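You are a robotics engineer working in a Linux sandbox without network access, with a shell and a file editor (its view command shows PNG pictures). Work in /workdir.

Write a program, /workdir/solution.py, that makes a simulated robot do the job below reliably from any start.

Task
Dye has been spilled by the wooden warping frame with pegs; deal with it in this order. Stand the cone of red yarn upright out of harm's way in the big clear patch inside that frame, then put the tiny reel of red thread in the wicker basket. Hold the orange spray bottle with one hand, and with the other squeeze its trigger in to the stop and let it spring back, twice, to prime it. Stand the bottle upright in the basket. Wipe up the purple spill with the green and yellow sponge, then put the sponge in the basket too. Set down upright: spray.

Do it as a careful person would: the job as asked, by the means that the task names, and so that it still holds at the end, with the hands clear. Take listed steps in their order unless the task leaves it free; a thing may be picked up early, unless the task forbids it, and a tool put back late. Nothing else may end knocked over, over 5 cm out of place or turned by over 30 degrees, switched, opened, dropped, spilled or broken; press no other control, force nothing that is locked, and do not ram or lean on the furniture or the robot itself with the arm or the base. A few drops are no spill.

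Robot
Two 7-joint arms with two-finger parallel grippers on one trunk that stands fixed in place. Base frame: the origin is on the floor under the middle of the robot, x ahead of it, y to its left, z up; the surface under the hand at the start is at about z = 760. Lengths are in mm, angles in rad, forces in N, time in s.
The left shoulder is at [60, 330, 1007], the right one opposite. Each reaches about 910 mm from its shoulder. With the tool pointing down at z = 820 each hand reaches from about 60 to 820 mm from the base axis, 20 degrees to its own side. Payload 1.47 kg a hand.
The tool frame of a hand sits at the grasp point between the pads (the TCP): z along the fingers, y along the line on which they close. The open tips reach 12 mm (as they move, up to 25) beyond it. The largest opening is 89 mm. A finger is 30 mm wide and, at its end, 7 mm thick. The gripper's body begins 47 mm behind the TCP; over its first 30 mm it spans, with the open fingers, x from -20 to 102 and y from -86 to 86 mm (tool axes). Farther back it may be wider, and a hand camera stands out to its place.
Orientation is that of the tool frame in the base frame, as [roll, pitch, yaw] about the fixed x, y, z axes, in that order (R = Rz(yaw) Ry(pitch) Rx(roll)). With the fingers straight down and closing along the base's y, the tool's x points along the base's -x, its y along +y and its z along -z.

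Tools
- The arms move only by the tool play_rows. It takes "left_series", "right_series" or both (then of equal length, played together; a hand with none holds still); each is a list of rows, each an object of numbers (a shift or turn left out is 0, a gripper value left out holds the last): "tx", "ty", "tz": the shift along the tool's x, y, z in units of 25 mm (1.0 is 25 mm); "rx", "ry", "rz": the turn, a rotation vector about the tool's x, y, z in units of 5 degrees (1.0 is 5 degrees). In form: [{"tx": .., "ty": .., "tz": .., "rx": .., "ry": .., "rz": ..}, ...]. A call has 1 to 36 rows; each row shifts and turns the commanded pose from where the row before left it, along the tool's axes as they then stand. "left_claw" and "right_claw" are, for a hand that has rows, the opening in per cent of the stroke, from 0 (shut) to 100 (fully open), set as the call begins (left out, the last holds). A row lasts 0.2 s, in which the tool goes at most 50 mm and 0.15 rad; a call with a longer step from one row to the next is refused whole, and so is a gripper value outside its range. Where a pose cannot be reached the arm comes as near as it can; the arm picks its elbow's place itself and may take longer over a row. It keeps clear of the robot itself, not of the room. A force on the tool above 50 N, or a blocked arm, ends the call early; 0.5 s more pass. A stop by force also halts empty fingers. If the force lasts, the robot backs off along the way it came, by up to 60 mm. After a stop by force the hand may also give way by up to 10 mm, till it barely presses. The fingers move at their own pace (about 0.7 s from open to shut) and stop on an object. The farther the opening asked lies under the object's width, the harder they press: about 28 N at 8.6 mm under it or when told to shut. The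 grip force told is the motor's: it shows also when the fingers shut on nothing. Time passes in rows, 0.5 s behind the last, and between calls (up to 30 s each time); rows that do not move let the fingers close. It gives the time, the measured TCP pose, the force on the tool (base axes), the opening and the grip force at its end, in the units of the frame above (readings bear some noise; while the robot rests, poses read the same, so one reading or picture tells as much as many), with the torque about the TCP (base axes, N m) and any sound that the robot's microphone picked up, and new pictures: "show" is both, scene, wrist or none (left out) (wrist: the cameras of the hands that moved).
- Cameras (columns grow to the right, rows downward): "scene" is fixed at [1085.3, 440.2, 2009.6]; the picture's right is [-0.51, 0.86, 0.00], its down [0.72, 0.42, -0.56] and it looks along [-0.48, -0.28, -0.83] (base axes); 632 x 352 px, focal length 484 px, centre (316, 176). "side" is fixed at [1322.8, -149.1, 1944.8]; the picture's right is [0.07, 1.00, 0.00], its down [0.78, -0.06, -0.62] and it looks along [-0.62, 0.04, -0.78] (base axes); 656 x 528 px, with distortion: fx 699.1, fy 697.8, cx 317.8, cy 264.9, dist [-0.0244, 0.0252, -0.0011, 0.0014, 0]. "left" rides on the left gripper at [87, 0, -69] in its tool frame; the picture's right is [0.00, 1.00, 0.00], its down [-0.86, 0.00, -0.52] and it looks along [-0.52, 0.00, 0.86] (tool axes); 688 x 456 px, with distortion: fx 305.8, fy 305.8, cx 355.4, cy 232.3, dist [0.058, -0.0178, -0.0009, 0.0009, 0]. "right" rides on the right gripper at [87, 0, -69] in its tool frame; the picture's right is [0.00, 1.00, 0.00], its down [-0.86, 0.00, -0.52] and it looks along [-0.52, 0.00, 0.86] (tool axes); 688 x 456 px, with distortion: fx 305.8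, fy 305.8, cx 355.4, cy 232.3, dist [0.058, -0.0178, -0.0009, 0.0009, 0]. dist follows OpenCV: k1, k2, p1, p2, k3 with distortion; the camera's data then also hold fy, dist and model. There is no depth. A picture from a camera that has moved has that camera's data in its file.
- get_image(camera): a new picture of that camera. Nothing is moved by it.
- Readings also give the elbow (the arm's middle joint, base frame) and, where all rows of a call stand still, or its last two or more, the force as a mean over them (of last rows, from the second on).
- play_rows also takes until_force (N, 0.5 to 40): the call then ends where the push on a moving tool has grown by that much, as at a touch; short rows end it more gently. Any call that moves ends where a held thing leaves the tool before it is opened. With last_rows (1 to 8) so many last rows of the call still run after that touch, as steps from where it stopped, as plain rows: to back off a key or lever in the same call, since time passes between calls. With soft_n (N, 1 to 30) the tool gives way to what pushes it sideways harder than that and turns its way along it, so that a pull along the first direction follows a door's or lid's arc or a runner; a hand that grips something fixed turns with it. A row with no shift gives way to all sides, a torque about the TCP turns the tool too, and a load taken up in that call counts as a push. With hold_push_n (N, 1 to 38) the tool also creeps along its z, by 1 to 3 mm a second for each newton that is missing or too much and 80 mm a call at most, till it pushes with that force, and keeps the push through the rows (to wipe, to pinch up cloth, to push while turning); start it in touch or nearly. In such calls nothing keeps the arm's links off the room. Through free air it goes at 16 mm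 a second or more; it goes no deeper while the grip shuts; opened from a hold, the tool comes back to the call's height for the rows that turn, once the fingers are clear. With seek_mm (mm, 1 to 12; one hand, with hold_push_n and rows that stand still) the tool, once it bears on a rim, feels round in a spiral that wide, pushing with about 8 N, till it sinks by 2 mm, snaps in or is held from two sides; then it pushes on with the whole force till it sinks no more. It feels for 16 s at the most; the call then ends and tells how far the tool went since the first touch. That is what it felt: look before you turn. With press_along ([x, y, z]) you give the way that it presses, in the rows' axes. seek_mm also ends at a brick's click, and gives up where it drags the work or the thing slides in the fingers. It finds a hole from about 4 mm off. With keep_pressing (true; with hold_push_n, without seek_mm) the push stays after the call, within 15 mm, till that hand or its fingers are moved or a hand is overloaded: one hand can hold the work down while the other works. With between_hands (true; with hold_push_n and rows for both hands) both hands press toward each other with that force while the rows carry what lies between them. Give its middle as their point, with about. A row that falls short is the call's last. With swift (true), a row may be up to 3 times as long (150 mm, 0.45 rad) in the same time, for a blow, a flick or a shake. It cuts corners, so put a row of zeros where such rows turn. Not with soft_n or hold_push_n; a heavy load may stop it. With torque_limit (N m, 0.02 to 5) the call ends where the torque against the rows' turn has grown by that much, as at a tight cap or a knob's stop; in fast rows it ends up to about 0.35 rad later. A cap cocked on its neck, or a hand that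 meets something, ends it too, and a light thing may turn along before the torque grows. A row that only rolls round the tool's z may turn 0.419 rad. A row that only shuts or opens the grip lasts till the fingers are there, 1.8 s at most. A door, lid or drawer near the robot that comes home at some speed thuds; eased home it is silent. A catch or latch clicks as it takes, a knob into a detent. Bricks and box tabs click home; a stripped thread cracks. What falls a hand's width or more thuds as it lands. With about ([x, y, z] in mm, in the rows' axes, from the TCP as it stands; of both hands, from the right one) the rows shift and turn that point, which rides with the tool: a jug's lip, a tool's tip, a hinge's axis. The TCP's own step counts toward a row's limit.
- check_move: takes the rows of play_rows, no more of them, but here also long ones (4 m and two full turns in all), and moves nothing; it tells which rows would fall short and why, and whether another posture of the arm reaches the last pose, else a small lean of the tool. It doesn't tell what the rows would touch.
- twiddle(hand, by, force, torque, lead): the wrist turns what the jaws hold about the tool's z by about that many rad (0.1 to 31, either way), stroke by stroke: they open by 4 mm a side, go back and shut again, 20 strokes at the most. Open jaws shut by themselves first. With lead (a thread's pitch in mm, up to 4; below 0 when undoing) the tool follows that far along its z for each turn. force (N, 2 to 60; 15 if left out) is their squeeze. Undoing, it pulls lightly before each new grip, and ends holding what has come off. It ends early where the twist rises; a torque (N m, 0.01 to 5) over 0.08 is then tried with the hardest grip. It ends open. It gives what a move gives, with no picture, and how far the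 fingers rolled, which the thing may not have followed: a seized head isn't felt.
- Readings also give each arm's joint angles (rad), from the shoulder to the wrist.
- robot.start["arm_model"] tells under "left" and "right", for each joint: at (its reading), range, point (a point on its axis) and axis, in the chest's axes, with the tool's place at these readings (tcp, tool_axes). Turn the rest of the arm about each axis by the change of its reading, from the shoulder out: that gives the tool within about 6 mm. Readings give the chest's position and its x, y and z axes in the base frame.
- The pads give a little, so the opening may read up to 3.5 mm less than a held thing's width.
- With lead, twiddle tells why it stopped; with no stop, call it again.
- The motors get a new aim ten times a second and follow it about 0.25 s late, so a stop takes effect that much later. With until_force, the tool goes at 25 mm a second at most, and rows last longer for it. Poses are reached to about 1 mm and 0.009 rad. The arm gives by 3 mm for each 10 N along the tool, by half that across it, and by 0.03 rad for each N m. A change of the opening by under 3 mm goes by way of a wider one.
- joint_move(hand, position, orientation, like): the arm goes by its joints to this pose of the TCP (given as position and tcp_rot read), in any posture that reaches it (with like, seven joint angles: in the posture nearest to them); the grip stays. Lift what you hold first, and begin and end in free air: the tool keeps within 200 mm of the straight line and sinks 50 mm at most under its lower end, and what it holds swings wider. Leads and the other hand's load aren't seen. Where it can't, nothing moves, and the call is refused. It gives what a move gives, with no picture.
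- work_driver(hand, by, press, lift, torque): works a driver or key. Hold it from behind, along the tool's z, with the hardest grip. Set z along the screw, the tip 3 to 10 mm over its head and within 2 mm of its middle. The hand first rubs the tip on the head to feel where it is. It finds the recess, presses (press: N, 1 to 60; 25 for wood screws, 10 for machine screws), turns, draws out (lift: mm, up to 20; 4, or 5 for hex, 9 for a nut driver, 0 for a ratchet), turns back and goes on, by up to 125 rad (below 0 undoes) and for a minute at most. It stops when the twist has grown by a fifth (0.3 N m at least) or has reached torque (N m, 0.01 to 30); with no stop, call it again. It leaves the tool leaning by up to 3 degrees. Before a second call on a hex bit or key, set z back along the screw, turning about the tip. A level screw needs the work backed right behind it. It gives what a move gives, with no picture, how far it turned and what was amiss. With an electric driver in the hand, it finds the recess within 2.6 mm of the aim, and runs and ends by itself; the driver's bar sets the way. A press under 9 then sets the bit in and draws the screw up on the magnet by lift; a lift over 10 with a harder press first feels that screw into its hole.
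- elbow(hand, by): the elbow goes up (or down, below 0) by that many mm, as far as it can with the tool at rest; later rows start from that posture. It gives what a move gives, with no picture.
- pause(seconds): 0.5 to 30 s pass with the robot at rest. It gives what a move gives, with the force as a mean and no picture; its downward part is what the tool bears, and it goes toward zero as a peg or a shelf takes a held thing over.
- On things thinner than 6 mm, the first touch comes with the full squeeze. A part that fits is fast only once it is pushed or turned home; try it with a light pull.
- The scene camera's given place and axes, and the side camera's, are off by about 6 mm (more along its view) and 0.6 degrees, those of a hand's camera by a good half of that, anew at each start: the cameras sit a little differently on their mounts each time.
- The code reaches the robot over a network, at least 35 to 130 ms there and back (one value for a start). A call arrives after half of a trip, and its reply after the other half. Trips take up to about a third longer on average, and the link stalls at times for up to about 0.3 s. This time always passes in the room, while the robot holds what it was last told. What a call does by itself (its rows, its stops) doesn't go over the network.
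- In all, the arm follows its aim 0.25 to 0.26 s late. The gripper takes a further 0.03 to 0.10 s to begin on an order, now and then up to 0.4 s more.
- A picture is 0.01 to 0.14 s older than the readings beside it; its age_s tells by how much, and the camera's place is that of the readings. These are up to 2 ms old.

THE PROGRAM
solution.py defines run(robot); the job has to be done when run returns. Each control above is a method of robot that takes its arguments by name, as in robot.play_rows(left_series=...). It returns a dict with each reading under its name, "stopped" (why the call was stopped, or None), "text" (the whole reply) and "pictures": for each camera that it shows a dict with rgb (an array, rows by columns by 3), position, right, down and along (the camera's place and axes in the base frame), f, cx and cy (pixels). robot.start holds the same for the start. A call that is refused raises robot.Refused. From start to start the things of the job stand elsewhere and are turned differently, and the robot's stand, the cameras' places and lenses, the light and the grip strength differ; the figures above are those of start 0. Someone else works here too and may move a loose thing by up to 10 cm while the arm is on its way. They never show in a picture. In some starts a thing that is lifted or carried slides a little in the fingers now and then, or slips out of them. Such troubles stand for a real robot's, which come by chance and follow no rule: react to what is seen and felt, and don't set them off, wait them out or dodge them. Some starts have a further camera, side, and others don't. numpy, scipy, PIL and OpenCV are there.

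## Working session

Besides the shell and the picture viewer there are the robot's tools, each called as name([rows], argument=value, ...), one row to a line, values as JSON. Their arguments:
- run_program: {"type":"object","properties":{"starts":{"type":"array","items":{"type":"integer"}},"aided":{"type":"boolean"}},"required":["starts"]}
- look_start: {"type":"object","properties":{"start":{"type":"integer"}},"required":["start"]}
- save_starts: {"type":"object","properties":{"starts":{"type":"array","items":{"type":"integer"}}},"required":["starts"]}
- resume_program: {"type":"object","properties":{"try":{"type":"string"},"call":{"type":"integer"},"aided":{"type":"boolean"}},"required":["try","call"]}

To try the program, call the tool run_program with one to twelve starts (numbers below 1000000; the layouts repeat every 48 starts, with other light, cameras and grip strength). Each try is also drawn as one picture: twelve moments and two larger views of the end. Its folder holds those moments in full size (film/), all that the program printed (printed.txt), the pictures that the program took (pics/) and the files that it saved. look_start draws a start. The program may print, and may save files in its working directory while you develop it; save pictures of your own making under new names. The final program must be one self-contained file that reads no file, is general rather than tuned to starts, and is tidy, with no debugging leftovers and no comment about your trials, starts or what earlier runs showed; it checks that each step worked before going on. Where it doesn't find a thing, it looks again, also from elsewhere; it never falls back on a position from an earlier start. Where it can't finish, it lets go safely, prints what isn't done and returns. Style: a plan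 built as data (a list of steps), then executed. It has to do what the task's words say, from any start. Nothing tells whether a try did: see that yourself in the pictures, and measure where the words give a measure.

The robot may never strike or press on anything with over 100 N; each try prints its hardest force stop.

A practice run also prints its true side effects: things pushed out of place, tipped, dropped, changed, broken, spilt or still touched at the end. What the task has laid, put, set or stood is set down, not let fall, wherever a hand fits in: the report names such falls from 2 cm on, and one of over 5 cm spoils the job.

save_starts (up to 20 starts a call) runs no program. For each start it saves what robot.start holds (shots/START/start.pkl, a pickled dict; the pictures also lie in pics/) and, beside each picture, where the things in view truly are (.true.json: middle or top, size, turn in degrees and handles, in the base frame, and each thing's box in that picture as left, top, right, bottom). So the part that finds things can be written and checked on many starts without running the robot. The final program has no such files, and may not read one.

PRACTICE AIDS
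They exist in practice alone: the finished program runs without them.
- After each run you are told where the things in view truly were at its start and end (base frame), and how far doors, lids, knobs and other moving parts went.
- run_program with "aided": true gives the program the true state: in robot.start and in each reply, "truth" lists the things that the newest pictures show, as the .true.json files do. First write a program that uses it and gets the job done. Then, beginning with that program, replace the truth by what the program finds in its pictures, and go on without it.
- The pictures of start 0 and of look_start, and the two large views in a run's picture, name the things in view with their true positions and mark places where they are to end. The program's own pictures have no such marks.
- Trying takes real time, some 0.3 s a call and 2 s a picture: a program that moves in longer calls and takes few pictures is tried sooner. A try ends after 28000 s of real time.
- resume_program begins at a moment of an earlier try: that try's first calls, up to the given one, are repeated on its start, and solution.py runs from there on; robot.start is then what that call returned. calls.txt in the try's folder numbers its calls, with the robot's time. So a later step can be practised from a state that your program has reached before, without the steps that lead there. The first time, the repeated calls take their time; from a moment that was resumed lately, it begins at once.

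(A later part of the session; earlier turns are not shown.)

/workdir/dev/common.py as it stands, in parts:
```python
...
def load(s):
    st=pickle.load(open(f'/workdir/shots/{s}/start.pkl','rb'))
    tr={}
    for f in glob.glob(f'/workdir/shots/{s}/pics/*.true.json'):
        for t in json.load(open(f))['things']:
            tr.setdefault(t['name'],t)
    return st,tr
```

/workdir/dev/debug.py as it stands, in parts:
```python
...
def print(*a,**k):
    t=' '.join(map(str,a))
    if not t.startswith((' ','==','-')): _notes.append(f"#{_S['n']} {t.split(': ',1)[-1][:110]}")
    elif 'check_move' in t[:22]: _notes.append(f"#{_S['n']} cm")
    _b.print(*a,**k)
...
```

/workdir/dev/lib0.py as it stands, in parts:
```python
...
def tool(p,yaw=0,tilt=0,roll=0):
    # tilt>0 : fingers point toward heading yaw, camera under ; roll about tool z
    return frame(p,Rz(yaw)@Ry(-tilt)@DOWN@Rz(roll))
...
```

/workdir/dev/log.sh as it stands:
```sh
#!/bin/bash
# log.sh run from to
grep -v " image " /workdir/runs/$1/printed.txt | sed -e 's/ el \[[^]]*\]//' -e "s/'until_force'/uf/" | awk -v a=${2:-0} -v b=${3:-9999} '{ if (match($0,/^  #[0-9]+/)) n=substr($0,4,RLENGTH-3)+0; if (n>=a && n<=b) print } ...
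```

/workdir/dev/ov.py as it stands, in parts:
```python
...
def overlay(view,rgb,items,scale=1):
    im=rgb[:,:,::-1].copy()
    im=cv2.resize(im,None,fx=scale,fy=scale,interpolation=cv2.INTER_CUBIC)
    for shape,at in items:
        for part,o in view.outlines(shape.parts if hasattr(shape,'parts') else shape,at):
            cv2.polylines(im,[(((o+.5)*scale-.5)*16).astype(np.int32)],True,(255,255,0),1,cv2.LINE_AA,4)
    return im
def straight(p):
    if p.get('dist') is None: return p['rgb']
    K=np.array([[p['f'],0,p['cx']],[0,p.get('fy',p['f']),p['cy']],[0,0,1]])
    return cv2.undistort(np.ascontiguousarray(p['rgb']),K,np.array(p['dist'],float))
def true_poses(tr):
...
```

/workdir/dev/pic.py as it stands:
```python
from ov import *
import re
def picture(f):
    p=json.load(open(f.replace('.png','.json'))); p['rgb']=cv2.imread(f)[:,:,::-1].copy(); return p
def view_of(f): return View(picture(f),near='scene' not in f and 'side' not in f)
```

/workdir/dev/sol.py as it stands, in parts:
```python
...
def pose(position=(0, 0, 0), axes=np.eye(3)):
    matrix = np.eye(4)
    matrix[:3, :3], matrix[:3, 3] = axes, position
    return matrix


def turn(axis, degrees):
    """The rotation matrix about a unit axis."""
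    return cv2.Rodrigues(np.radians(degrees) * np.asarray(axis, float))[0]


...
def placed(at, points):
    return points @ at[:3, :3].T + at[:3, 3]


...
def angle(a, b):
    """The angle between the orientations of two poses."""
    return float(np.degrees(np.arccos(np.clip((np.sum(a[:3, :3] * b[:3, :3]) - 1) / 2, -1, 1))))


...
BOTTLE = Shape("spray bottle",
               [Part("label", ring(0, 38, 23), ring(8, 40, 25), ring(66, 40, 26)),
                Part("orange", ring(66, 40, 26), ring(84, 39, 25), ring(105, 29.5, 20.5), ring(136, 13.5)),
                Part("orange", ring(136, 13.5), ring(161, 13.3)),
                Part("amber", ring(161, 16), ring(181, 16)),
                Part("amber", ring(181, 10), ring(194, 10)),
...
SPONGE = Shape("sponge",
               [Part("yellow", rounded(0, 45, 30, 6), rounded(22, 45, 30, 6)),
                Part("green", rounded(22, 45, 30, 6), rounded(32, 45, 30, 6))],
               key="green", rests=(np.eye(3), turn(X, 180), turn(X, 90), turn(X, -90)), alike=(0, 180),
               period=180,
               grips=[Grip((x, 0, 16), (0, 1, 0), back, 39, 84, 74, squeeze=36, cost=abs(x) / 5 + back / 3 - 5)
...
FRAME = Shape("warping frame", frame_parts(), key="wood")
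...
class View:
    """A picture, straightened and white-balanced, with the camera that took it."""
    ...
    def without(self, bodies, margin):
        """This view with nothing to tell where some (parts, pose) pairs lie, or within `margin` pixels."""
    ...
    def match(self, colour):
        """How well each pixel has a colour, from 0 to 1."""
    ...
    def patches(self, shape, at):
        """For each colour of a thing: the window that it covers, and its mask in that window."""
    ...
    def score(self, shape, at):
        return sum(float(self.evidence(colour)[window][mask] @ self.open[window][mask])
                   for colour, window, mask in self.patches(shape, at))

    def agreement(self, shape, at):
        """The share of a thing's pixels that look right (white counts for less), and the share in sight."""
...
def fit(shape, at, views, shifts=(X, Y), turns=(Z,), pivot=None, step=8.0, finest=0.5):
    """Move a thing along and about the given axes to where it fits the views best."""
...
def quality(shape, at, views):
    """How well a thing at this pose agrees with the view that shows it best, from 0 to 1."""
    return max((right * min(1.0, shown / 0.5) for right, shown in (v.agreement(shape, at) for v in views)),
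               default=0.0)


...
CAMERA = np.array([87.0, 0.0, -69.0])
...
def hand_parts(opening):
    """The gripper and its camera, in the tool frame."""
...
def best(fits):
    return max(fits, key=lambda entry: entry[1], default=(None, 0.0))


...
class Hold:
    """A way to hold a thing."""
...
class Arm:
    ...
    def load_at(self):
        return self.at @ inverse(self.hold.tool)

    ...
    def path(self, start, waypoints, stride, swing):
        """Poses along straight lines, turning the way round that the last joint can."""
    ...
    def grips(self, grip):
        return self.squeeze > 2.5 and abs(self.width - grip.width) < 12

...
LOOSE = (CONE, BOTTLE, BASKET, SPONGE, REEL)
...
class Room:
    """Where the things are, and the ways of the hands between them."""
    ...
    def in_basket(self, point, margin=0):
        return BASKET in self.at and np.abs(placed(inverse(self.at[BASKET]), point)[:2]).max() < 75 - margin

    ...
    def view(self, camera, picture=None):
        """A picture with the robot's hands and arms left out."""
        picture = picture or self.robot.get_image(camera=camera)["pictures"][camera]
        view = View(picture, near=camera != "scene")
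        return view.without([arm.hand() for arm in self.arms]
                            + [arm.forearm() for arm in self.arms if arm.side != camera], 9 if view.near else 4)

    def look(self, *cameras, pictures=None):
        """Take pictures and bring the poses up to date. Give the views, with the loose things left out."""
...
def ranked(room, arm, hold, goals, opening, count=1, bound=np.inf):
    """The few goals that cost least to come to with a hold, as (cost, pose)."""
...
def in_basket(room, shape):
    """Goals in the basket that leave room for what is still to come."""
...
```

View /workdir/dev/r.png

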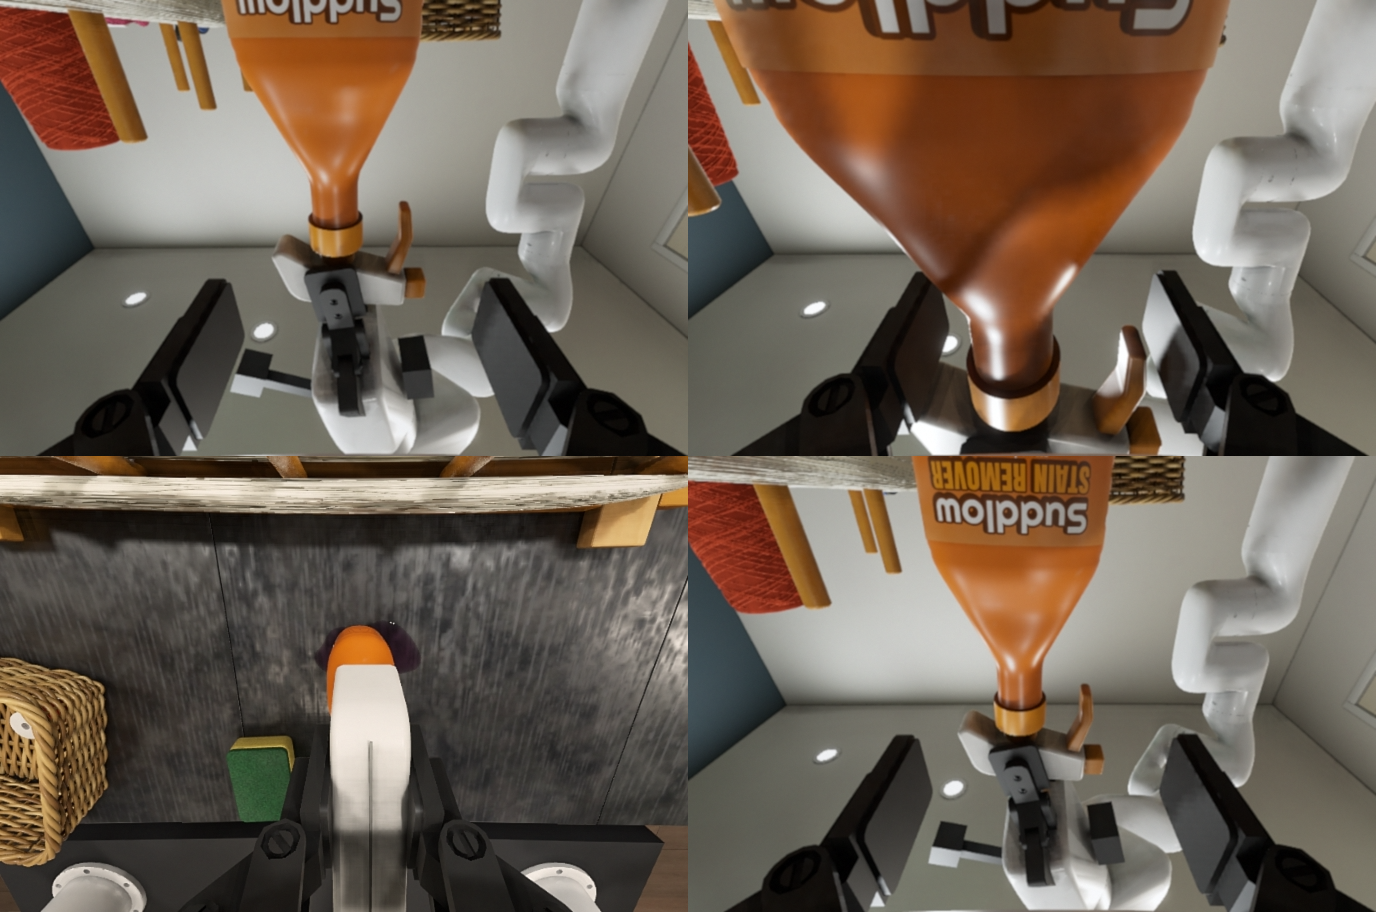

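```bash
cd /workdir; ls runs/019_start5; grep -h "_claw': 0.0.*fingers <prime" runs/01[0-9]*/printed.txt | sed -E 's/el \[[^]]*\]//' | cut -c1-200; grep -h "refit" runs/019*/printed.txt | grep -oE "(cone|bottle|sponge|reel)\*[^;]*;|\(refit.*|HOLD CHANGED" | paste -sd' ' | sed 's/) /)\n/g' | cut -c1-200
```

```text
calls.txt
film
film.png
looks.pkl
pics
printed.txt
solution.py
  #98 t=176 r 2r {'right_claw': 0.0} at [414, -103, 938] tilt 90 w 51.2 g 27 F [1.5, -3.7, -0.5] [fingers <prime <carry_out <carry_out]  heard: click
  #103 t=182 r 2r {'right_claw': 0.0} at [414, -103, 938] tilt 90 w 50.9 g 28 F [-0.2, -2.9, 0.0] [fingers <prime <carry_out <carry_out]  heard: click
  #122 t=224 r 2r {'right_claw': 0.0} at [412, -55, 945] tilt 90 w 52.5 g 24 F [2.3, -2.8, -0.4]  [fingers <prime <carry_out]  heard: click
  #127 t=230 r 2r {'right_claw': 0.0} at [410, -54, 943] tilt 90 w 51.4 g 24 F [6.2, -5.1, -0.4]  [fingers <prime <carry_out]  heard: click
  #98 t=169 r 2r {'right_claw': 0.0} at [433, -52, 929] tilt 90 w 49.5 g 27 F [0.8, -3.9, 0.1]  [fingers <prime <carry_out]  heard: click
  #103 t=174 r 2r {'right_claw': 0.0} at [431, -52, 927] tilt 90 w 48.8 g 27 F [5.6, -1.3, 0.0]  [fingers <prime <carry_out]  heard: click
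  #184 t=275 r 2r {'right_claw': 0.0} at [431, -52, 981] tilt 90 w 53.3 g 28 F [0.1, -3.2, -0.5]  [fingers <prime <carry_out]  heard: click
  #189 t=281 r 2r {'right_claw': 0.0} at [431, -52, 978] tilt 90 w 52.0 g 28 F [1.2, -3.0, -0.4]  [fingers <prime <carry_out]  heard: click
  #126 t=215 r 2r {'right_claw': 0.0} at [410, -55, 968] tilt 90 w 50.2 g 27 F [1.2, -4.2, -0.6]  [fingers <prime <carry_out]  heard: click
  #131 t=222 r 2r {'right_claw': 0.0} at [410, -55, 966] tilt 90 w 49.4 g 27 F [-0.1, -5.3, -0.5]  [fingers <prime <carry_out]  heard: click
  #98 t=167 r 2r {'right_claw': 0.0} at [408, -52, 923] tilt 90 w 48.9 g 27 F [1.8, -4.1, -0.2]  [fingers <prime <carry_out]  heard: click
  #103 t=173 r 2r {'right_claw': 0.0} at [408, -52, 926] tilt 90 w 50.6 g 27 F [2.9, -3.7, -0.3]  [fingers <prime <carry_out]  heard: click
  #97 t=164 r 2r {'right_claw': 0.0} at [448, -103, 933] tilt 90 w 52.0 g 28 F [0.2, -3.2, 1.3]  [fingers <prime <carry_out]  heard: click
  #102 t=170 r 2r {'right_claw': 0.0} at [448, -103, 932] tilt 90 w 50.3 g 28 F [-0.5, -3.1, 0.2]  [fingers <prime <carry_out]  heard: click
  #99 t=167 r 2r {'right_claw': 0.0} at [412, -52, 924] tilt 90 w 51.3 g 28 F [-5.0, -2.3, 0.4]  [fingers <prime <carry_out]  heard: click
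  #104 t=174 r 2r {'right_claw': 0.0} at [414, -52, 932] tilt 90 w 53.3 g 28 F [-5.4, -2.3, 0.6]  [fingers <prime <carry_out]  heard: click
  #96 t=176 r 2r {'right_claw': 0.0} at [432, -50, 928] tilt 90 w 49.8 g 26 F [3.2, -4.1, 0.0]  [fingers <prime <carry_out]  heard: click
  #101 t=182 r 2r {'right_claw': 0.0} at [431, -53, 920] tilt 90 w 34.7 g 26 F [5.0, -1.4, 0.1]  [fingers <prime <carry_out]  heard: click
  #140 t=240 r 2r {'right_claw': 0.0} at [430, -51, 940] tilt 90 w 50.1 g 26 F [4.8, -2.0, -0.6]  [fingers <prime <carry_out]  heard: click
  #100 t=174 r 2r {'right_claw': 0.0} at [408, -53, 975] tilt 90 w 51.3 g 28 F [1.3, -2.9, -0.2]  [fingers <prime <carry_out]  heard: click
  #105 t=180 r 2r {'right_claw': 0.0} at [408, -53, 975] tilt 90 w 51.2 g 27 F [0.9, -4.2, 0.7]  [fingers <prime <carry_out]  heard: click
  #97 t=167 r 2r {'right_claw': 0.0} at [426, -3, 932] tilt 90 w 51.4 g 28 F [0.3, -3.0, 1.0]  [fingers <prime <carry_out]  heard: click
  #102 t=172 r 2r {'right_claw': 0.0} at [425, -2, 933] tilt 90 w 52.1 g 28 F [1.4, -2.6, -0.4]  [fingers <prime <carry_out]  heard: click
(refit 16355->18366 q0.80->0.99 d[1, -1, -3] a1)
HOLD CHANGED (refit 785->1049 q0.56->0.62 d[-1, -1, 2] a0)
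(refit 6868->7677 q0.90->0.94 d[1, 1, -4] a2)
bottle*[313, 250, 985] e[-1, -1, 5] a1; (refit 6775->7302 q0.81->0.83 d[-2, -4, 3] a1)
bottle*[323, 268, 985] e[1, 2, 5] a0; (refit 5319->6094 q0.78->0.78 d[6, 11, 0] a5)
HOLD CHANGED (refit 12538->20018 q0.70->0.93 d[1, -2, -17] a3)
(refit 19932->20007 q0.93->0.92 d[0, 0, 1] a1)
(refit 19739->19795 q0.92->0.91 d[1, -1, 1] a2)
sponge*[388, 216, 1026] e[2, -2, -3] a2; HOLD CHANGED (refit 11286->14861 q0.72->0.87 d[-1, 1, -12] a0)
(refit 17218->17991 q0.98->0.99 d[-5, 3, 2] a4)
HOLD CHANGED (refit 966->1231 q0.61->0.65 d[0, 0, 5] a2)
bottle*[488, 36, 890] e[2, 0, 0] a-0; (refit 5635->5917 q0.90->0.92 d[1, 0, -3] a1)
bottle*[346, 227, 984] e[1, -2, 6] a0; (refit 4937->5868 q0.82->0.93 d[1, -4, -6] a2)
HOLD CHANGED (refit 15197->24109 q0.73->0.94 d[3, 2, -9] a2)
(refit 24510->24510 q0.95->0.95 d[0, 0, 0] a0)
sponge*[400, 10, 780] e[3, 1, -4] a-0; HOLD CHANGED (refit 12625->20550 q0.71->0.91 d[1, 0, -12] a3)
(refit 20087->20298 q0.90->0.93 d[-2, 1, -3] a1)
HOLD CHANGED (refit 15068->20179 q0.72->0.88 d[1, 0, -10] a3)
sponge*[423, 246, 989] sl3 e[5, 1, -2]; (refit 20047->20050 q0.88->0.88 d[0, 0, 0] a0)
(refit 19533->20091 q0.87->0.92 d[-3, 2, -5] a4)
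sponge*[419, 247, 1027] e[5, 1, -2] a0; HOLD CHANGED (refit 21523->29483 q0.77->0.94 d[0, 0, -11] a3)
(refit 16203->17860 q0.97->0.98 d[0, 0, 6] a0)
(refit 455->706 q0.50->0.57 d[1, 1, 1] a2)
bottle*[423, 4, 887] e[-2, 1, 1] a-0; (refit 9120->9653 q0.92->0.93 d[-1, 1, -2] a2)
bottle*[410, -51, 886] e[1, 0, 6] a-0; (refit 5411->6215 q0.88->0.93 d[3, 0, -7] a2)
bottle*[377, 294, 987] e[1, 1, 6] a-0; (refit 3027->3641 q0.82->0.79 d[9, 10, 2] a5)
HOLD CHANGED (refit 13506->20174 q0.72->0.90 d[2, -2, -12] a5)
(refit 20190->20190 q0.90->0.90 d[0, 0, 0] a0)
(refit 19598->19866 q0.89->0.91 d[-1, 1, -2] a0)
HOLD CHANGED (refit 15710->20917 q0.74->0.88 d[1, -1, -9] a2)
(refit 19344->19470 q0.84->0.85 d[-1, 1, -1] a0)
(refit 16315->17489 q0.72->0.75 d[-7, 2, 3] a2)
(refit 504->614 q0.51->0.53 d[-2, 3, -5] a1)
bottle*[425, -50, 879] sl4 e[0, 0, -10] Tsl5; HOLD CHANGED (refit 1841->2397 q0.72->0.86 d[-9, 0, -8] a4)
bottle*[428, -50, 888] e[0, 0, -10] a-0; (refit 2359->2369 q0.89->0.87 d[0, 0, 0] a0)
bottle*[431, -50, 888] e[0, 0, -10] a0; (refit 2533->2539 q0.88->0.89 d[0, 0, 1] a0)
bottle*[301, 284, 984] e[0, -1, -10] a-0; (refit 1765->1844 q0.87->0.85 d[1, -1, 3] a1)
HOLD CHANGED (refit 14672->19278 q0.76->0.89 d[1, -1, -10] a2)
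sponge*[412, -34, 926] sl13 e[2, -3, 1]; (refit 19343->19514 q0.89->0.91 d[-1, 1, -3] a1)
(refit 19363->19458 q0.88->0.88 d[0, 0, -1] a0)
(refit 19325->19410 q0.88->0.88 d[0, 0, -1] a1)
(refit 14436->17689 q0.90->0.99 d[-5, 1, 7] a5)
(refit 1492->1509 q0.84->0.85 d[0, 0, 0] a1)
bottle*[522, 42, 889] e[-1, -1, 0] a-0; (refit 6059->6575 q0.82->0.93 d[2, 1, -5] a1)
bottle*[372, 224, 985] e[-1, -2, 0] a-1; (refit 4777->5202 q0.89->0.88 d[-3, -10, 6] a7)
HOLD CHANGED (refit 11658->15791 q0.74->0.88 d[3, 1, -8] a0)
(refit 15838->15900 q0.88->0.88 d[0, 0, 0] a0)
sponge*[446, 198, 1029] sl4 e[6, -3, 0]; HOLD CHANGED (refit 22471->29807 q0.78->0.93 d[0, 0, -9] a4)
(refit 15837->17362 q0.91->0.93 d[-5, 1, 6] a5)
(refit 1147->1247 q0.66->0.69 d[1, 1, 1] a2)
bottle*[451, 44, 887] e[-1, -1, 3] a0; (refit 6852->7063 q0.87->0.89 d[2, 1, 5] a0)
bottle*[392, 277, 986] e[3, 3, 0] a-0; (refit 4259->4280 q0.89->0.87 d[1, 1, 1] a1)
HOLD CHANGED (refit 13796->18830 q0.73->0.88 d[2, -2, -12] a0)
sponge*[507, -90, 925] sl25 e[5, -4, -2]; (refit 18701->18701 q0.88->0.88 d[0, 0, 0] a0)
sponge*[446, 212, 1038] e[3, -4, -4] a-1; (refit 19040->19343 q0.89->0.90 d[0, 0, -1] a1)
```

```bash
cd /workdir/dev; cat ov.py common.py | head -80; cat ../runs/019_start5/pics/137_right.json | head -c 900; sed -n 88,100p ../runs/019_start5/calls.txt; ./log.sh 019_start11 130 260 250 | grep -n -B12 -A12 "no room"
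```

```text
from common import *
from sol import *
def overlay(view,rgb,items,scale=1):
    im=rgb[:,:,::-1].copy()
    im=cv2.resize(im,None,fx=scale,fy=scale,interpolation=cv2.INTER_CUBIC)
    for shape,at in items:
        for part,o in view.outlines(shape.parts if hasattr(shape,'parts') else shape,at):
            cv2.polylines(im,[(((o+.5)*scale-.5)*16).astype(np.int32)],True,(255,255,0),1,cv2.LINE_AA,4)
    return im
def straight(p):
    if p.get('dist') is None: return p['rgb']
    K=np.array([[p['f'],0,p['cx']],[0,p.get('fy',p['f']),p['cy']],[0,0,1]])
    return cv2.undistort(np.ascontiguousarray(p['rgb']),K,np.array(p['dist'],float))
def true_poses(tr):
    out={}
    def c(n): return np.array(tr[n]['centre'],float)
    def up(shape,n,add=0):
        if n in tr and tr[n]['tilt']<3:
            ax=turn(Z,tr[n]['yaw']+add); out[shape]=pose(c(n)-ax@shape.middle,ax)
    up(CONE,'small yarn cone'); up(REEL,'thread spool'); up(BASKET,'wicker basket'); up(BOTTLE,'stain remover spray',180)
    if 'stain remover spray' in tr and 'stain remover spray trigger' in tr and tr['stain remover spray']['tilt']>=3:
        t=tr['stain remover spray']; g=tr['stain remover spray trigger']
        ya=unit(-np.array(g['axis'])); cc=np.array(t['centre']); pv=np.array(g['pivot'])-cc
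        pv-=ya*(pv@ya); e1=unit(pv); e2=np.cross(ya,e1); best=None
        for s in (1,-1):
            a=np.arctan2(27,90.5)*s; za=e1*np.cos(a)+e2*np.sin(a); xa=unit(pv-90.5*za)
            err=np.linalg.norm(np.array(g['handles'][0])-cc-38*xa-63*za)
            if best is None or err<best[0]: best=(err,xa,za)
        _,xa,za=best; xa=unit(xa-za*(xa@za)); out[BOTTLE]=pose(cc-9.5*xa-112.5*za,np.c_[xa,np.cross(za,xa),za])
    if 'sponge' in tr:
        k=np.array(tr['sponge']['corners'])[:,:2]; e=[k[1]-k[0],k[2]-k[1]]; e=max(e,key=np.linalg.norm)
        ax=turn(Z,np.degrees(np.arctan2(e[1],e[0]))); out[SPONGE]=pose(c('sponge')-ax@SPONGE.middle,ax)
    if 'space inside the warping board' in tr: out[FRAME]=pose(np.array(tr['space inside the warping board']['top'])-[124,120,0])
    return out
import pickle, json, glob, numpy as np, os
def load(s):
    st=pickle.load(open(f'/workdir/shots/{s}/start.pkl','rb'))
    tr={}
    for f in glob.glob(f'/workdir/shots/{s}/pics/*.true.json'):
        for t in json.load(open(f))['things']:
            tr.setdefault(t['name'],t)
    return st,tr
{"position": [419.8, -209.1, 841.3], "right": [-1.0, 0.0094, 0.0022], "down": [-0.003, -0.5149, 0.8573], "along": [0.0092, 0.8572, 0.5149], "f": 305.8, "cx": 355.4, "cy": 232.3, "fy": 305.8, "dist": [0.058, -0.0178, -0.0009, 0.0009, 0], "model": "radial", "age_s": 0.037}88 161.4 s play_rows
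89 164.1 s play_rows
90 165.2 s play_rows
91 169.2 s play_rows
92 169.3 s get_image
93 170.6 s play_rows
94 173.8 s play_rows
95 174.9 s play_rows
96 176.3 s play_rows
97 177.8 s play_rows
98 179.4 s pause
99 179.6 s get_image
100 181.1 s play_rows
53-  #189 t=323 l 4r  at [396, -24, 1029] tilt 0 w 83.5 g 0 F [1.3, 0.8, 0.2] [move <travel]  
54-     look ('left',) 0.1s: basket[394, 242, 804] e[3, -2, 0] a1; sponge[397, -24, 776] e[3, -2, 0] a1  
55-  #191 t=324 l 1r  at [395, -25, 1030] tilt 0 w 83.5 g 0 F [-0.1, 0.1, 0.2] [move <take]  
56-  #192 t=332 l 36r {uf: 6.0} at [396, -25, 850] tilt 0 w 83.5 g 0 F [-0.5, -0.5, 0.5] [move <feel]  
57-  #193 t=332 l 1r {uf: 6.0} at [396, -24, 845] tilt 0 w 83.5 g 0 F [-0.2, 0.7, 1.3] [move <feel]  
58-     look ('left',) 0.1s: sponge[397, -23, 776] e[3, -1, 0] a1  
59-  #195 t=335 l 10r {uf: 6.0} at [396, -24, 800] tilt 0 w 83.5 g 0 F [-0.3, 0.6, 0.4] [move <feel]  
60-     look ('left',) 0.1s: sponge[397, -23, 776] e[3, -1, 0] a1  
61-  #197 t=337 l 2r {'left_claw': 40.4} at [397, -25, 804] tilt 0 w 37.4 g 9 F [-0.8, 0.8, 5.8] [fingers <take]  
62-  #198 t=338 l 3r  at [397, -24, 819] tilt 0 w 36.7 g 6 F [0.0, 0.4, 0.8] [move <take_for]  
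63-  #200 t=344 l 24r  at [422, 246, 1024] tilt 0 w 36.7 g 6 F [0.5, 0.0, 0.1] [move <travel]  
64-     look ('left',) 0.1s: basket[395, 246, 804] e[4, 2, 0] a-0; sponge*[423, 246, 989] sl3 e[5, 1, -2] HOLD CHANGED (refit 15068->20179 q0.72->0.88 d[1, 0, -10] a3)
65:put the sponge in the basket: there is no room to set the sponge down
66-     look ('scene', 'left', 'right') 1.5s: cone[754, 47, 847] e[3, 0, 0]; basket[395, 245, 804] e[4, 1, 0] a-0; sponge*[423, 246, 989] sl3 e[5, 1, -2]; reel[410, 182, 790] e[7, -5, 0]  (refit 20047->20050 q0.88->0.88 d[0, 0, 0] a0)
67-  #206 t=352 l 24r  at [399, -22, 828] tilt 3 w 36.7 g 6 F [-0.3, -0.5, -0.1] [move <travel]  
68-     look ('left',) 0.1s: sponge*[402, -23, 794] e[4, -2, -1] a1  (refit 19533->20091 q0.87->0.92 d[-3, 2, -5] a4)
69-  #209 t=354 l 4r  at [397, -22, 825] tilt 3 w 36.7 g 6 F [0.5, 1.1, -2.1] [move <travel]  
70-  #210 t=357 l 18r {uf: 3.0} at [397, -21, 810] tilt 3 w 37.3 g 6 F [0.3, 0.5, 1.8] [move <lower] TOUCH
71-  #211 t=358 l 2r {'left_claw': 94.4} at [396, -21, 809] tilt 3 w 83.1 g 0 F [-0.2, -0.3, 0.3] [fingers <let_go]  
72-  #212 t=360 l 7r  at [396, -22, 864] tilt 3 w 83.1 g 0 F [0.2, -0.1, 0.1] [move <leave]  
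73-  #214 t=364 l 12r  at [396, -24, 1031] tilt 3 w 83.1 g 0 F [-0.4, 0.3, -0.1] [move <back_off]  
74-     look ('left',) 0.1s: basket[394, 243, 804] e[3, -1, 0] a-0; sponge[399, -22, 776] e[3, -2, 0] a-1  
75-  #217 t=366 l 2r {'left_claw': 94.4} at [396, -24, 1030] tilt 3 w 83.1 g 0 F [0.3, 0.0, 0.0] [fingers <take]  
76-  #218 t=368 l 5r  at [389, -15, 1030] tilt 10 w 83.1 g 0 F [-0.9, 0.4, 0.6] [move <travel]  
77-     look ('left',) 0.1s: bottle[348, 214, 880] e[5, -9, 0] a-1; basket[393, 243, 804] e[2, -1, 0] a0; sponge[399, -23, 776] e[3, -3, 0] a1  
--
97-   done cpu 13s dye 0 patch [752, 44, 760]
98-== see that all is still in place
99-  #242 t=416 l 13r  at [352, 510, 1102] tilt 0 w 73.6 g 0 F [-0.5, 0.4, -0.3] [move <travel]  
100-  #243 elbow {'hand': 'left', 'by': 40.0} -> [-49, 387, 1279] 
101-     look ('scene', 'left', 'right') 0.3s: cone[754, 47, 847] e[3, 0, 0]; bottle[346, 224, 880] e[4, 1, 0] a-1; basket[394, 246, 804] e[3, 2, 0] a1; sponge[415, 255, 784] e[4, 1, 0] a-0; reel[406, 189, 790] e[3, 2, 0]  
102-  #247 t=422 l 17r  at [357, 254, 1019] tilt 15 w 73.6 g 0 F [-0.2, 0.2, -0.5] [move <travel]  
103-     look ('left',) 0.1s: bottle[344, 224, 880] e[2, 1, 0] a-0; basket[394, 244, 804] e[3, 0, 0] a-1; sponge[415, 254, 784] e[4, 0, 0] a-1; reel[405, 187, 790] e[2, 0, 0]  
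104-   done cpu 0s dye 0 patch [752, 44, 760]
105-  #249 t=426 l 17r  at [352, 512, 1098] tilt 0 w 73.6 g 0 F [0.3, -0.3, 0.6] [move <travel]  
106-  #250 elbow {'hand': 'left', 'by': 32.80000000000018} -> [-46, 381, 1281] 
107-The job is done.
108-----------------------------------------------------------------------------------------------------------------------------------------------------------------------------------------------------------------------------------------------------------
109:#172 the sponge slid in the fingers | #201 there is no room to set the sponge down | #250 The job is done.
```

```bash
cd /workdir/dev; cat q5.py; sed -n 1,200p mock.py | head -150
```

```text
import mock, sol, sys
from sol import *
n=int(sys.argv[1])
P=sol.PLAN[:]; sol.PLAN[:]=P[:6]; sol.withdraw=lambda r:None
R=[]; init=Room.__init__
def ini(s,r): init(s,r); R.append(s)
Room.__init__=ini
mock.go(n); room=R[0]
for s,a in room.at.items(): print(s.name,s.centre(a).round(), (inverse(room.at[BASKET])@a)[:3,3].round(), round(np.degrees(np.arctan2(a[1,0],a[0,0]))))
goals=in_basket(room,SPONGE); print(len(goals[0]))
for arm in room.arms:
    res=[]
    for hold in holds_of(SPONGE):
        if hold.tool[2,2]<-0.6:
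            r=ranked(room,arm,hold,goals,74)
            st=(goals[1]+arm.strain(goals[0]@hold.tool)).min()
            res.append((r[0][0] if r else 999, round(st,0), hold.grip.point[0],hold.grip.back,round(np.degrees(np.arcsin(hold.tool[0,2]))), r and round(r[0][1][2,3]-768)))
    print(arm.side,[tuple(round(x) if isinstance(x,float) and x<1e9 else x for x in r) for r in sorted(res,key=lambda r:r[:2])[:8]])
import sol, sys, time, warnings; warnings.simplefilter("ignore")
from sol import *
from ov import true_poses
from common import load
class Mock:
    class Refused(Exception): pass
    def __init__(s,n):
        st,tr=load(n); s.start=st; s.T=true_poses(tr); s.log=[]
        if BOTTLE not in s.T: s.T[BOTTLE]=BOTTLE.resting(np.array([259.,-203]),float(sys.argv[3]) if len(sys.argv)>3 else -50,BOTTLE.rests[1])
        if BOTTLE.leans(s.T[BOTTLE]):
            b=s.T[BOTTLE]; s.T[BOTTLE]=min((BOTTLE.resting(BOTTLE.centre(b),h,r) for h in range(360) for r in BOTTLE.rests),key=lambda a:angle(a,b))
        s.at={h:pose(st[h+'_position'],Rotation.from_euler('xyz',st[h+'_tcp_rot']).as_matrix()) for h in SIDES}
        s.w={h:89. for h in SIDES}; s.held={h:None for h in SIDES}; s.calls=0; s.rowsn=0; s.pics=0; s.mingap=99
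        F=s.T[FRAME]; g=level_grid((-185,-115),(-110,-10),0).reshape(-1,3); s.dye=placed(F,g)
    def reply(s,stopped=None):
        r={'stopped':stopped}
        for h in SIDES:
            r[h+'_position']=s.at[h][:3,3]; r[h+'_tcp_rot']=Rotation.from_matrix(s.at[h][:3,:3]).as_euler('xyz'); r[h+'_gripper_width']=s.w[h]
            r[h+'_grasp_force']=20 if s.held[h] else 0; r[h+'_elbow']=[100,SIDES[h]*330,1300]; r[h+'_contact_force']=[0,0,0]; r[h+'_mean force']=[0,0,0]
        return r
    def check_move(s,**k): s.calls+=1; return {'text':'every row is in reach'}
    def pause(s,**k): return s.reply()
    def play_rows(s,until_force=None,hold_push_n=None,**k):
        s.calls+=1
        h='left' if 'left_series' in k else 'right'
        assert len(k[h+'_series'])<=36
        if h+'_claw' in k:
            w=k[h+'_claw']*.89
            if s.held[h] and w>s.w[h]+3: s.log.append(f'{h[0]} puts {s.held[h][0].name[:4]}'); s.held[h]=None
            if not s.held[h]:
                s.w[h]=w
                o='left' if h=='right' else 'right'
                if w<39:
                    if s.held[o]: s.w[h]=52
                    else:
                        for shape in (CONE,REEL,BOTTLE,SPONGE):
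                            for hold in holds_of(shape):
                                for a in s.T[shape]@shape.alike@hold.tool:
                                    if distance(a,s.at[h])<2 and angle(a,s.at[h])<2 and not s.held[h]:
                                        s.held[h]=(shape,inverse(s.at[h])@s.T[shape]); s.w[h]=hold.grip.width
                                        s.log.append(f'{h[0]} takes {shape.name[:4]}({slant(-s.at[h][:3,2]):.0f},{hold.grip.point[0]},{hold.grip.back})')
        for r in k[h+'_series']:
            s.rowsn+=1
            t=np.array([r.get(a,0) for a in('tx','ty','tz')])*25; rv=np.radians([r.get(a,0)*5 for a in('rx','ry','rz')])
            assert np.linalg.norm(t)<=50 and np.linalg.norm(rv)<=.15,(t,rv)
            s.at[h]=s.at[h]@pose(t,Rotation.from_rotvec(rv).as_matrix())
            arm=s.room.arms[h=='right']; tw=arm.twist(s.at[h]); 
            if not -12<tw<315 or arm.stretch(s.at[h])>645: s.log.append(f'!!{h} twist {tw:.0f} stretch {arm.stretch(s.at[h]):.0f} at {s.at[h][:3,3].round()}')
            if s.held[h]:
                shape,rel=s.held[h]; s.T[shape]=s.at[h]@rel
                under=s.room.floor_at(shape.centre(s.T[shape]))-shape.heights(s.T[shape]).min()
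                if until_force and under>0:
                    s.at[h]=shifted(s.at[h],under*Z); s.T[shape]=s.at[h]@rel
                    return s.reply('stopped: as was asked')
                if hold_push_n: s.dye=s.dye[:0]
        return s.reply()
def look(room,*cams,pictures=None):
    m=room.robot; m.room=room; m.pics+=len(cams); room.seen=set()
    for shape in LOOSE:
        if not room.holder(shape): room.at[shape]=m.T[shape]; room.seen.add(shape)
    return []
Room.look=look; Room.view=lambda *a:None; Room.unhidden=lambda *a:[]
def go(n):
    m=Mock(n)
    sol.search_frame=lambda v:m.T[FRAME]; sol.settle=lambda sh,at,*a,**k:(at,1); sol.fit=sol.settle; sol.quality=lambda *a:1
    sol.clear_patch=lambda f,v:(placed(f,np.array([124,92,0.])),100); sol.spill_in=lambda r,v:m.dye
    sol.ATTEMPTS=2; t=time.time(); run(m)
    B=inverse(m.T[BASKET])
    print(n,f'{time.time()-t:.0f}s calls',m.calls,'rows',m.rowsn,'pics',m.pics,', '.join(x for x in m.log[:40] if 'puts' not in x),[(B@m.T[x])[:3,3].round().tolist() for x in (REEL,BOTTLE,SPONGE)],flush=True)
if __name__=='__main__':
    for n in range(int(sys.argv[1]),int(sys.argv[2])): go(n)
```

```bash
cd /workdir/dev; ls; cat > replay.py <<'E'
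from pic import *
import sol
SH={s.name:s for s in (*LOOSE,FRAME)}
class Fake:
    class Refused(Exception): pass
    def __init__(s,run):
        s.start=load(int(run.split('start')[1])%48)[0]
        s.files=[f for f in sorted(glob.glob(f'/workdir/runs/{run}/pics/*.png')) if not os.path.basename(f).startswith('000_')]
        s.i=0
    def get_image(s,camera):
        f=s.files[s.i]; s.i+=1; assert camera in f,(camera,f); s.last=f
        return {'pictures':{camera:picture(f)}}
def looks(run): return pickle.load(open(f'/workdir/runs/{run}/looks.pkl','rb'))
def room_before(run,rec):
    r=Room(Fake(run)); r.robot.i=rec['first']
    r.at={SH[k]:v for k,v in rec['before'].items()}
    for a,(at,w,e,h) in zip(r.arms,rec['arms']):
        a.at=a.aim=at; a.width=w; a.elbow=e
        if h: a.hold=Hold(SH[h[0]],SH[h[0]].grips[h[1]],h[2])
    return r
E
cat > q6.py <<'E'
from replay import *
run='019_start11'
rec=[r for r in looks(run) if r['n']==201][0]
room=room_before(run,rec)
arm=room.arms[0]; h0=arm.hold
def show(t):
    g=in_basket(room,SPONGE); print(t,len(g[0]),[(round(c),a[:3,3].round()) for c,a in ranked(room,arm,arm.hold,g,74,count=3)], {s.name[:6]:a[:3,3].round().tolist() for s,a in room.at.items()})
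show('before'); room.look(*rec['cams']); show('after'); h1=arm.hold
arm.hold=h0; show('old hold')
print(h0.tool.round(2),h1.tool.round(2))
arm.hold=Hold(SPONGE,h0.grip,pose(h1.tool[:3,3],h0.tool[:3,:3])); show('no turn')
E
python3 q6.py
```

```text
build.sh
colours.py
common.py
crop.png
crop.py
d1.py
d2.py
debug.py
e1.py
e2.py
e3.py
e4.py
e5.py
e6.py
ed.py
lib0.py
list.py
log.sh
m0.txt
m1.txt
m_scene.png
m_side.png
mock.py
mont.py
msum.sh
ov.py
pic.py
q1.py
q2.py
q3.py
q4.py
q5.py
r.png
r2.png
rect.py
s1.png
s2.png
sheet.py
sol.py
src_013
t1.py
t2.py
t3.py
t4.py
t5.py
t6.py
t7.py
before 404 [(80, array([423., 248., 775.])), (85, array([423., 248., 782.])), (92, array([423., 248., 782.]))] {'cone o': [754.0, 47.0, 760.0], 'spray ': [347.0, 226.0, 768.0], 'wicker': [394.0, 242.0, 760.0], 'sponge': [397.0, -23.0, 760.0], 'reel o': [410.0, 182.0, 768.0], 'warpin': [628.0, -51.0, 760.0]}
after 588 [] {'cone o': [754.0, 47.0, 760.0], 'spray ': [347.0, 226.0, 768.0], 'wicker': [395.0, 246.0, 760.0], 'sponge': [397.0, -23.0, 760.0], 'reel o': [410.0, 182.0, 768.0], 'warpin': [628.0, -51.0, 760.0]}
old hold 588 [(80, array([424., 252., 775.])), (85, array([424., 252., 782.])), (87, array([424., 252., 782.]))] {'cone o': [754.0, 47.0, 760.0], 'spray ': [347.0, 226.0, 768.0], 'wicker': [395.0, 246.0, 760.0], 'sponge': [397.0, -23.0, 760.0], 'reel o': [410.0, 182.0, 768.0], 'warpin': [628.0, -51.0, 760.0]}
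[[-1.  0.  0.  0.]
 [ 0.  1.  0.  0.]
 [ 0.  0. -1. 41.]
 [ 0.  0.  0.  1.]] [[-1.    0.   -0.06  2.55]
 [-0.    1.    0.    0.  ]
 [ 0.06  0.   -1.   50.87]
 [ 0.    0.    0.    1.  ]]
no turn 588 [(164, array([423., 257., 793.])), (202, array([424., 252., 808.])), (206, array([425., 247., 808.]))] {'cone o': [754.0, 47.0, 760.0], 'spray ': [347.0, 226.0, 768.0], 'wicker': [395.0, 246.0, 760.0], 'sponge': [397.0, -23.0, 760.0], 'reel o': [410.0, 182.0, 768.0], 'warpin': [628.0, -51.0, 760.0]}
```

```bash
cd /workdir/dev; cat > q7.py <<'E'
from replay import *
run='019_start5'
R=looks(run)
rec=[r for r in R if r['n']==121][0]
room=room_before(run,rec)
left,right=room.arms
def tool_of(p):
    a=np.array([p['right'],p['down'],p['along']]).T@np.array([[0,1,0],[-.857,0,-.515],[-.515,0,.857]]); u,_,v=np.linalg.svd(a); a=u@v; return pose(np.array(p['position'])-a@CAMERA,a)
T=true_poses(rec['truth'])[BOTTLE]
p=picture(f'../runs/{run}/pics/137_right.png'); right.at=tool_of(p); right.width=89; right.elbow=np.array([181,-342,1278.])
v=room.view('right',p); at=left.load_at()
x,y,z=left.at[:3,:3].T
a1=fit(BOTTLE,at,[v],shifts=(X,Z),turns=(),step=4)[0]
a2=fit(BOTTLE,at,[v],shifts=(x,z),turns=(y,),pivot=left.at[:3,3],step=4)[0]
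for a in (at,T,a1,a2): print((a-T)[:3,3].round(1),round(angle(a,T),1),v.score(BOTTLE,a),v.agreement(BOTTLE,a),quality(BOTTLE,a,[v]))
im=overlay(v,straight(p),[(BOTTLE,a2)]); im[v.open<.5]//=2
cv2.imwrite('r.png',im)
E
python3 q7.py
```

```text
[-0.6 -0.9 -9.8] 0.3 5175.182708740234 (0.4147754594205682, 0.6811023622047244) 0.4147754594205682
[0. 0. 0.] 0.0 6443.587519645691 (0.4761722358141969, 0.5984251968503937) 0.4761722358141969
[-3.1 -0.9 -1.8] 0.3 7117.053565979004 (0.4881040937630631, 0.5984251968503937) 0.4881040937630631
[-3.  -0.8 -0.1] 0.3 7113.077018737793 (0.48510824500172695, 0.594488188976378) 0.48510824500172695
```

View /workdir/dev/r.png

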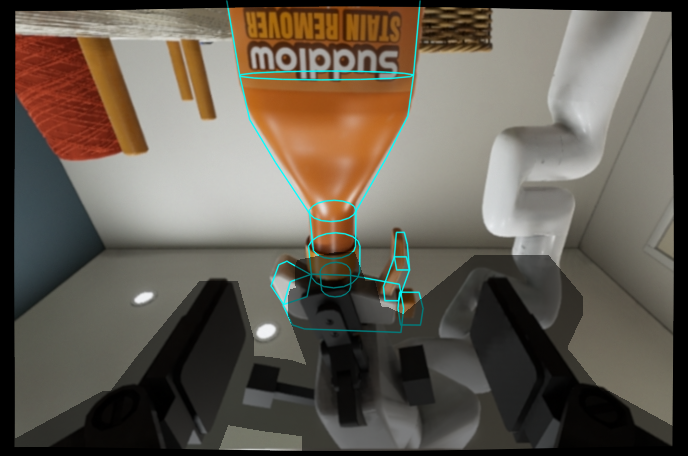

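```bash
cd /workdir/dev; cat > q8.py <<'E'
from replay import *
import re
def tool_of(p):
    a=np.array([p['right'],p['down'],p['along']]).T@np.array([[0,1,0],[-.857,0,-.515],[-.515,0,.857]]); u,_,v=np.linalg.svd(a); a=u@v; return pose(np.array(p['position'])-a@CAMERA,a)
ims=[]
for d in sorted(glob.glob('../runs/01[4-9]*')):
    run=os.path.basename(d); F=Fake(run); txt=open(d+'/printed.txt').read()
    imgs=[l for l in txt.split('\n') if re.match(r'  #\d+ image',l)]
    if len(imgs)!=len(F.files): print(run,len(imgs),len(F.files)); continue
    prev=None
    for l,f in zip(imgs,F.files):
        first='view <prime' in l and not prev; prev='view <prime' in l
        if first:
            p=picture(f); tool=tool_of(p); v=View(p,True).without([(hand_parts(89),tool)],9)
            g=[pose(placed(tool,np.array([0,0,90.]))-157*Z-14*s*X,turn(Z,90-90*s)) for s in (1,-1)]
            at,s=best(fit(BOTTLE,a,[v],shifts=(X,Z),turns=(Y,),step=4) for a in g)
            c=[(w,m) for c,w,m in v.patches(BOTTLE,at) if c=='orange'][0]
            print(run,l[:8],np.round(v.agreement(BOTTLE,at),2),[np.percentile(a[c[0]][c[1]],(10,50,90)).round(2) for a in (v.hue,v.saturation,v.value)])
            ims.append(np.vstack([overlay(v,straight(p),[(BOTTLE,at)])[:340,230:470],(255*np.dstack([v.match('orange')]*3)).astype(np.uint8)[:340,230:470]]))
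cv2.imwrite('r.png',np.hstack(ims[-8:]))
E
python3 q8.py
```

```text
014_start7 0 8
015_start2 0 3
016_start7 0 12
017_start7 0 4
018_start7 0 51
019_start10   #94 im [0.8  0.55] [array([-54.34,  23.65,  26.05]), array([0.02, 0.79, 0.84]), array([0.01, 0.67, 0.73])]
019_start11   #93 im [0.65 0.87] [array([22.3 , 24.92, 26.8 ]), array([0.49, 0.77, 0.85]), array([0.54, 0.67, 0.77])]
019_start12   #95 im [0.7  0.87] [array([23.42, 25.92, 27.78]), array([0.48, 0.78, 0.84]), array([0.64, 0.77, 0.87])]
019_start5   #92 im [0.66 0.87] [array([21.81, 25.24, 27.06]), array([0.5 , 0.72, 0.84]), array([0.5 , 0.65, 0.72])]
019_start5   #114 i [0.49 0.87] [array([20.99, 24.83, 26.93]), array([0.43, 0.66, 0.81]), array([0.54, 0.68, 0.76])]
019_start5   #125 i [0.48 0.87] [array([20.95, 24.8 , 26.92]), array([0.42, 0.65, 0.8 ]), array([0.58, 0.73, 0.82])]
019_start5   #136 i [0.52 0.87] [array([21.1 , 24.91, 27.08]), array([0.43, 0.67, 0.82]), array([0.56, 0.73, 0.81])]
019_start8   #96 im [0.71 0.87] [array([22.36, 25.12, 26.88]), array([0.49, 0.78, 0.83]), array([0.68, 0.8 , 0.88])]
019_start9   #93 im [0.58 0.87] [array([23.16, 26.86, 28.81]), array([0.48, 0.69, 0.82]), array([0.66, 0.75, 0.8 ])]
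```

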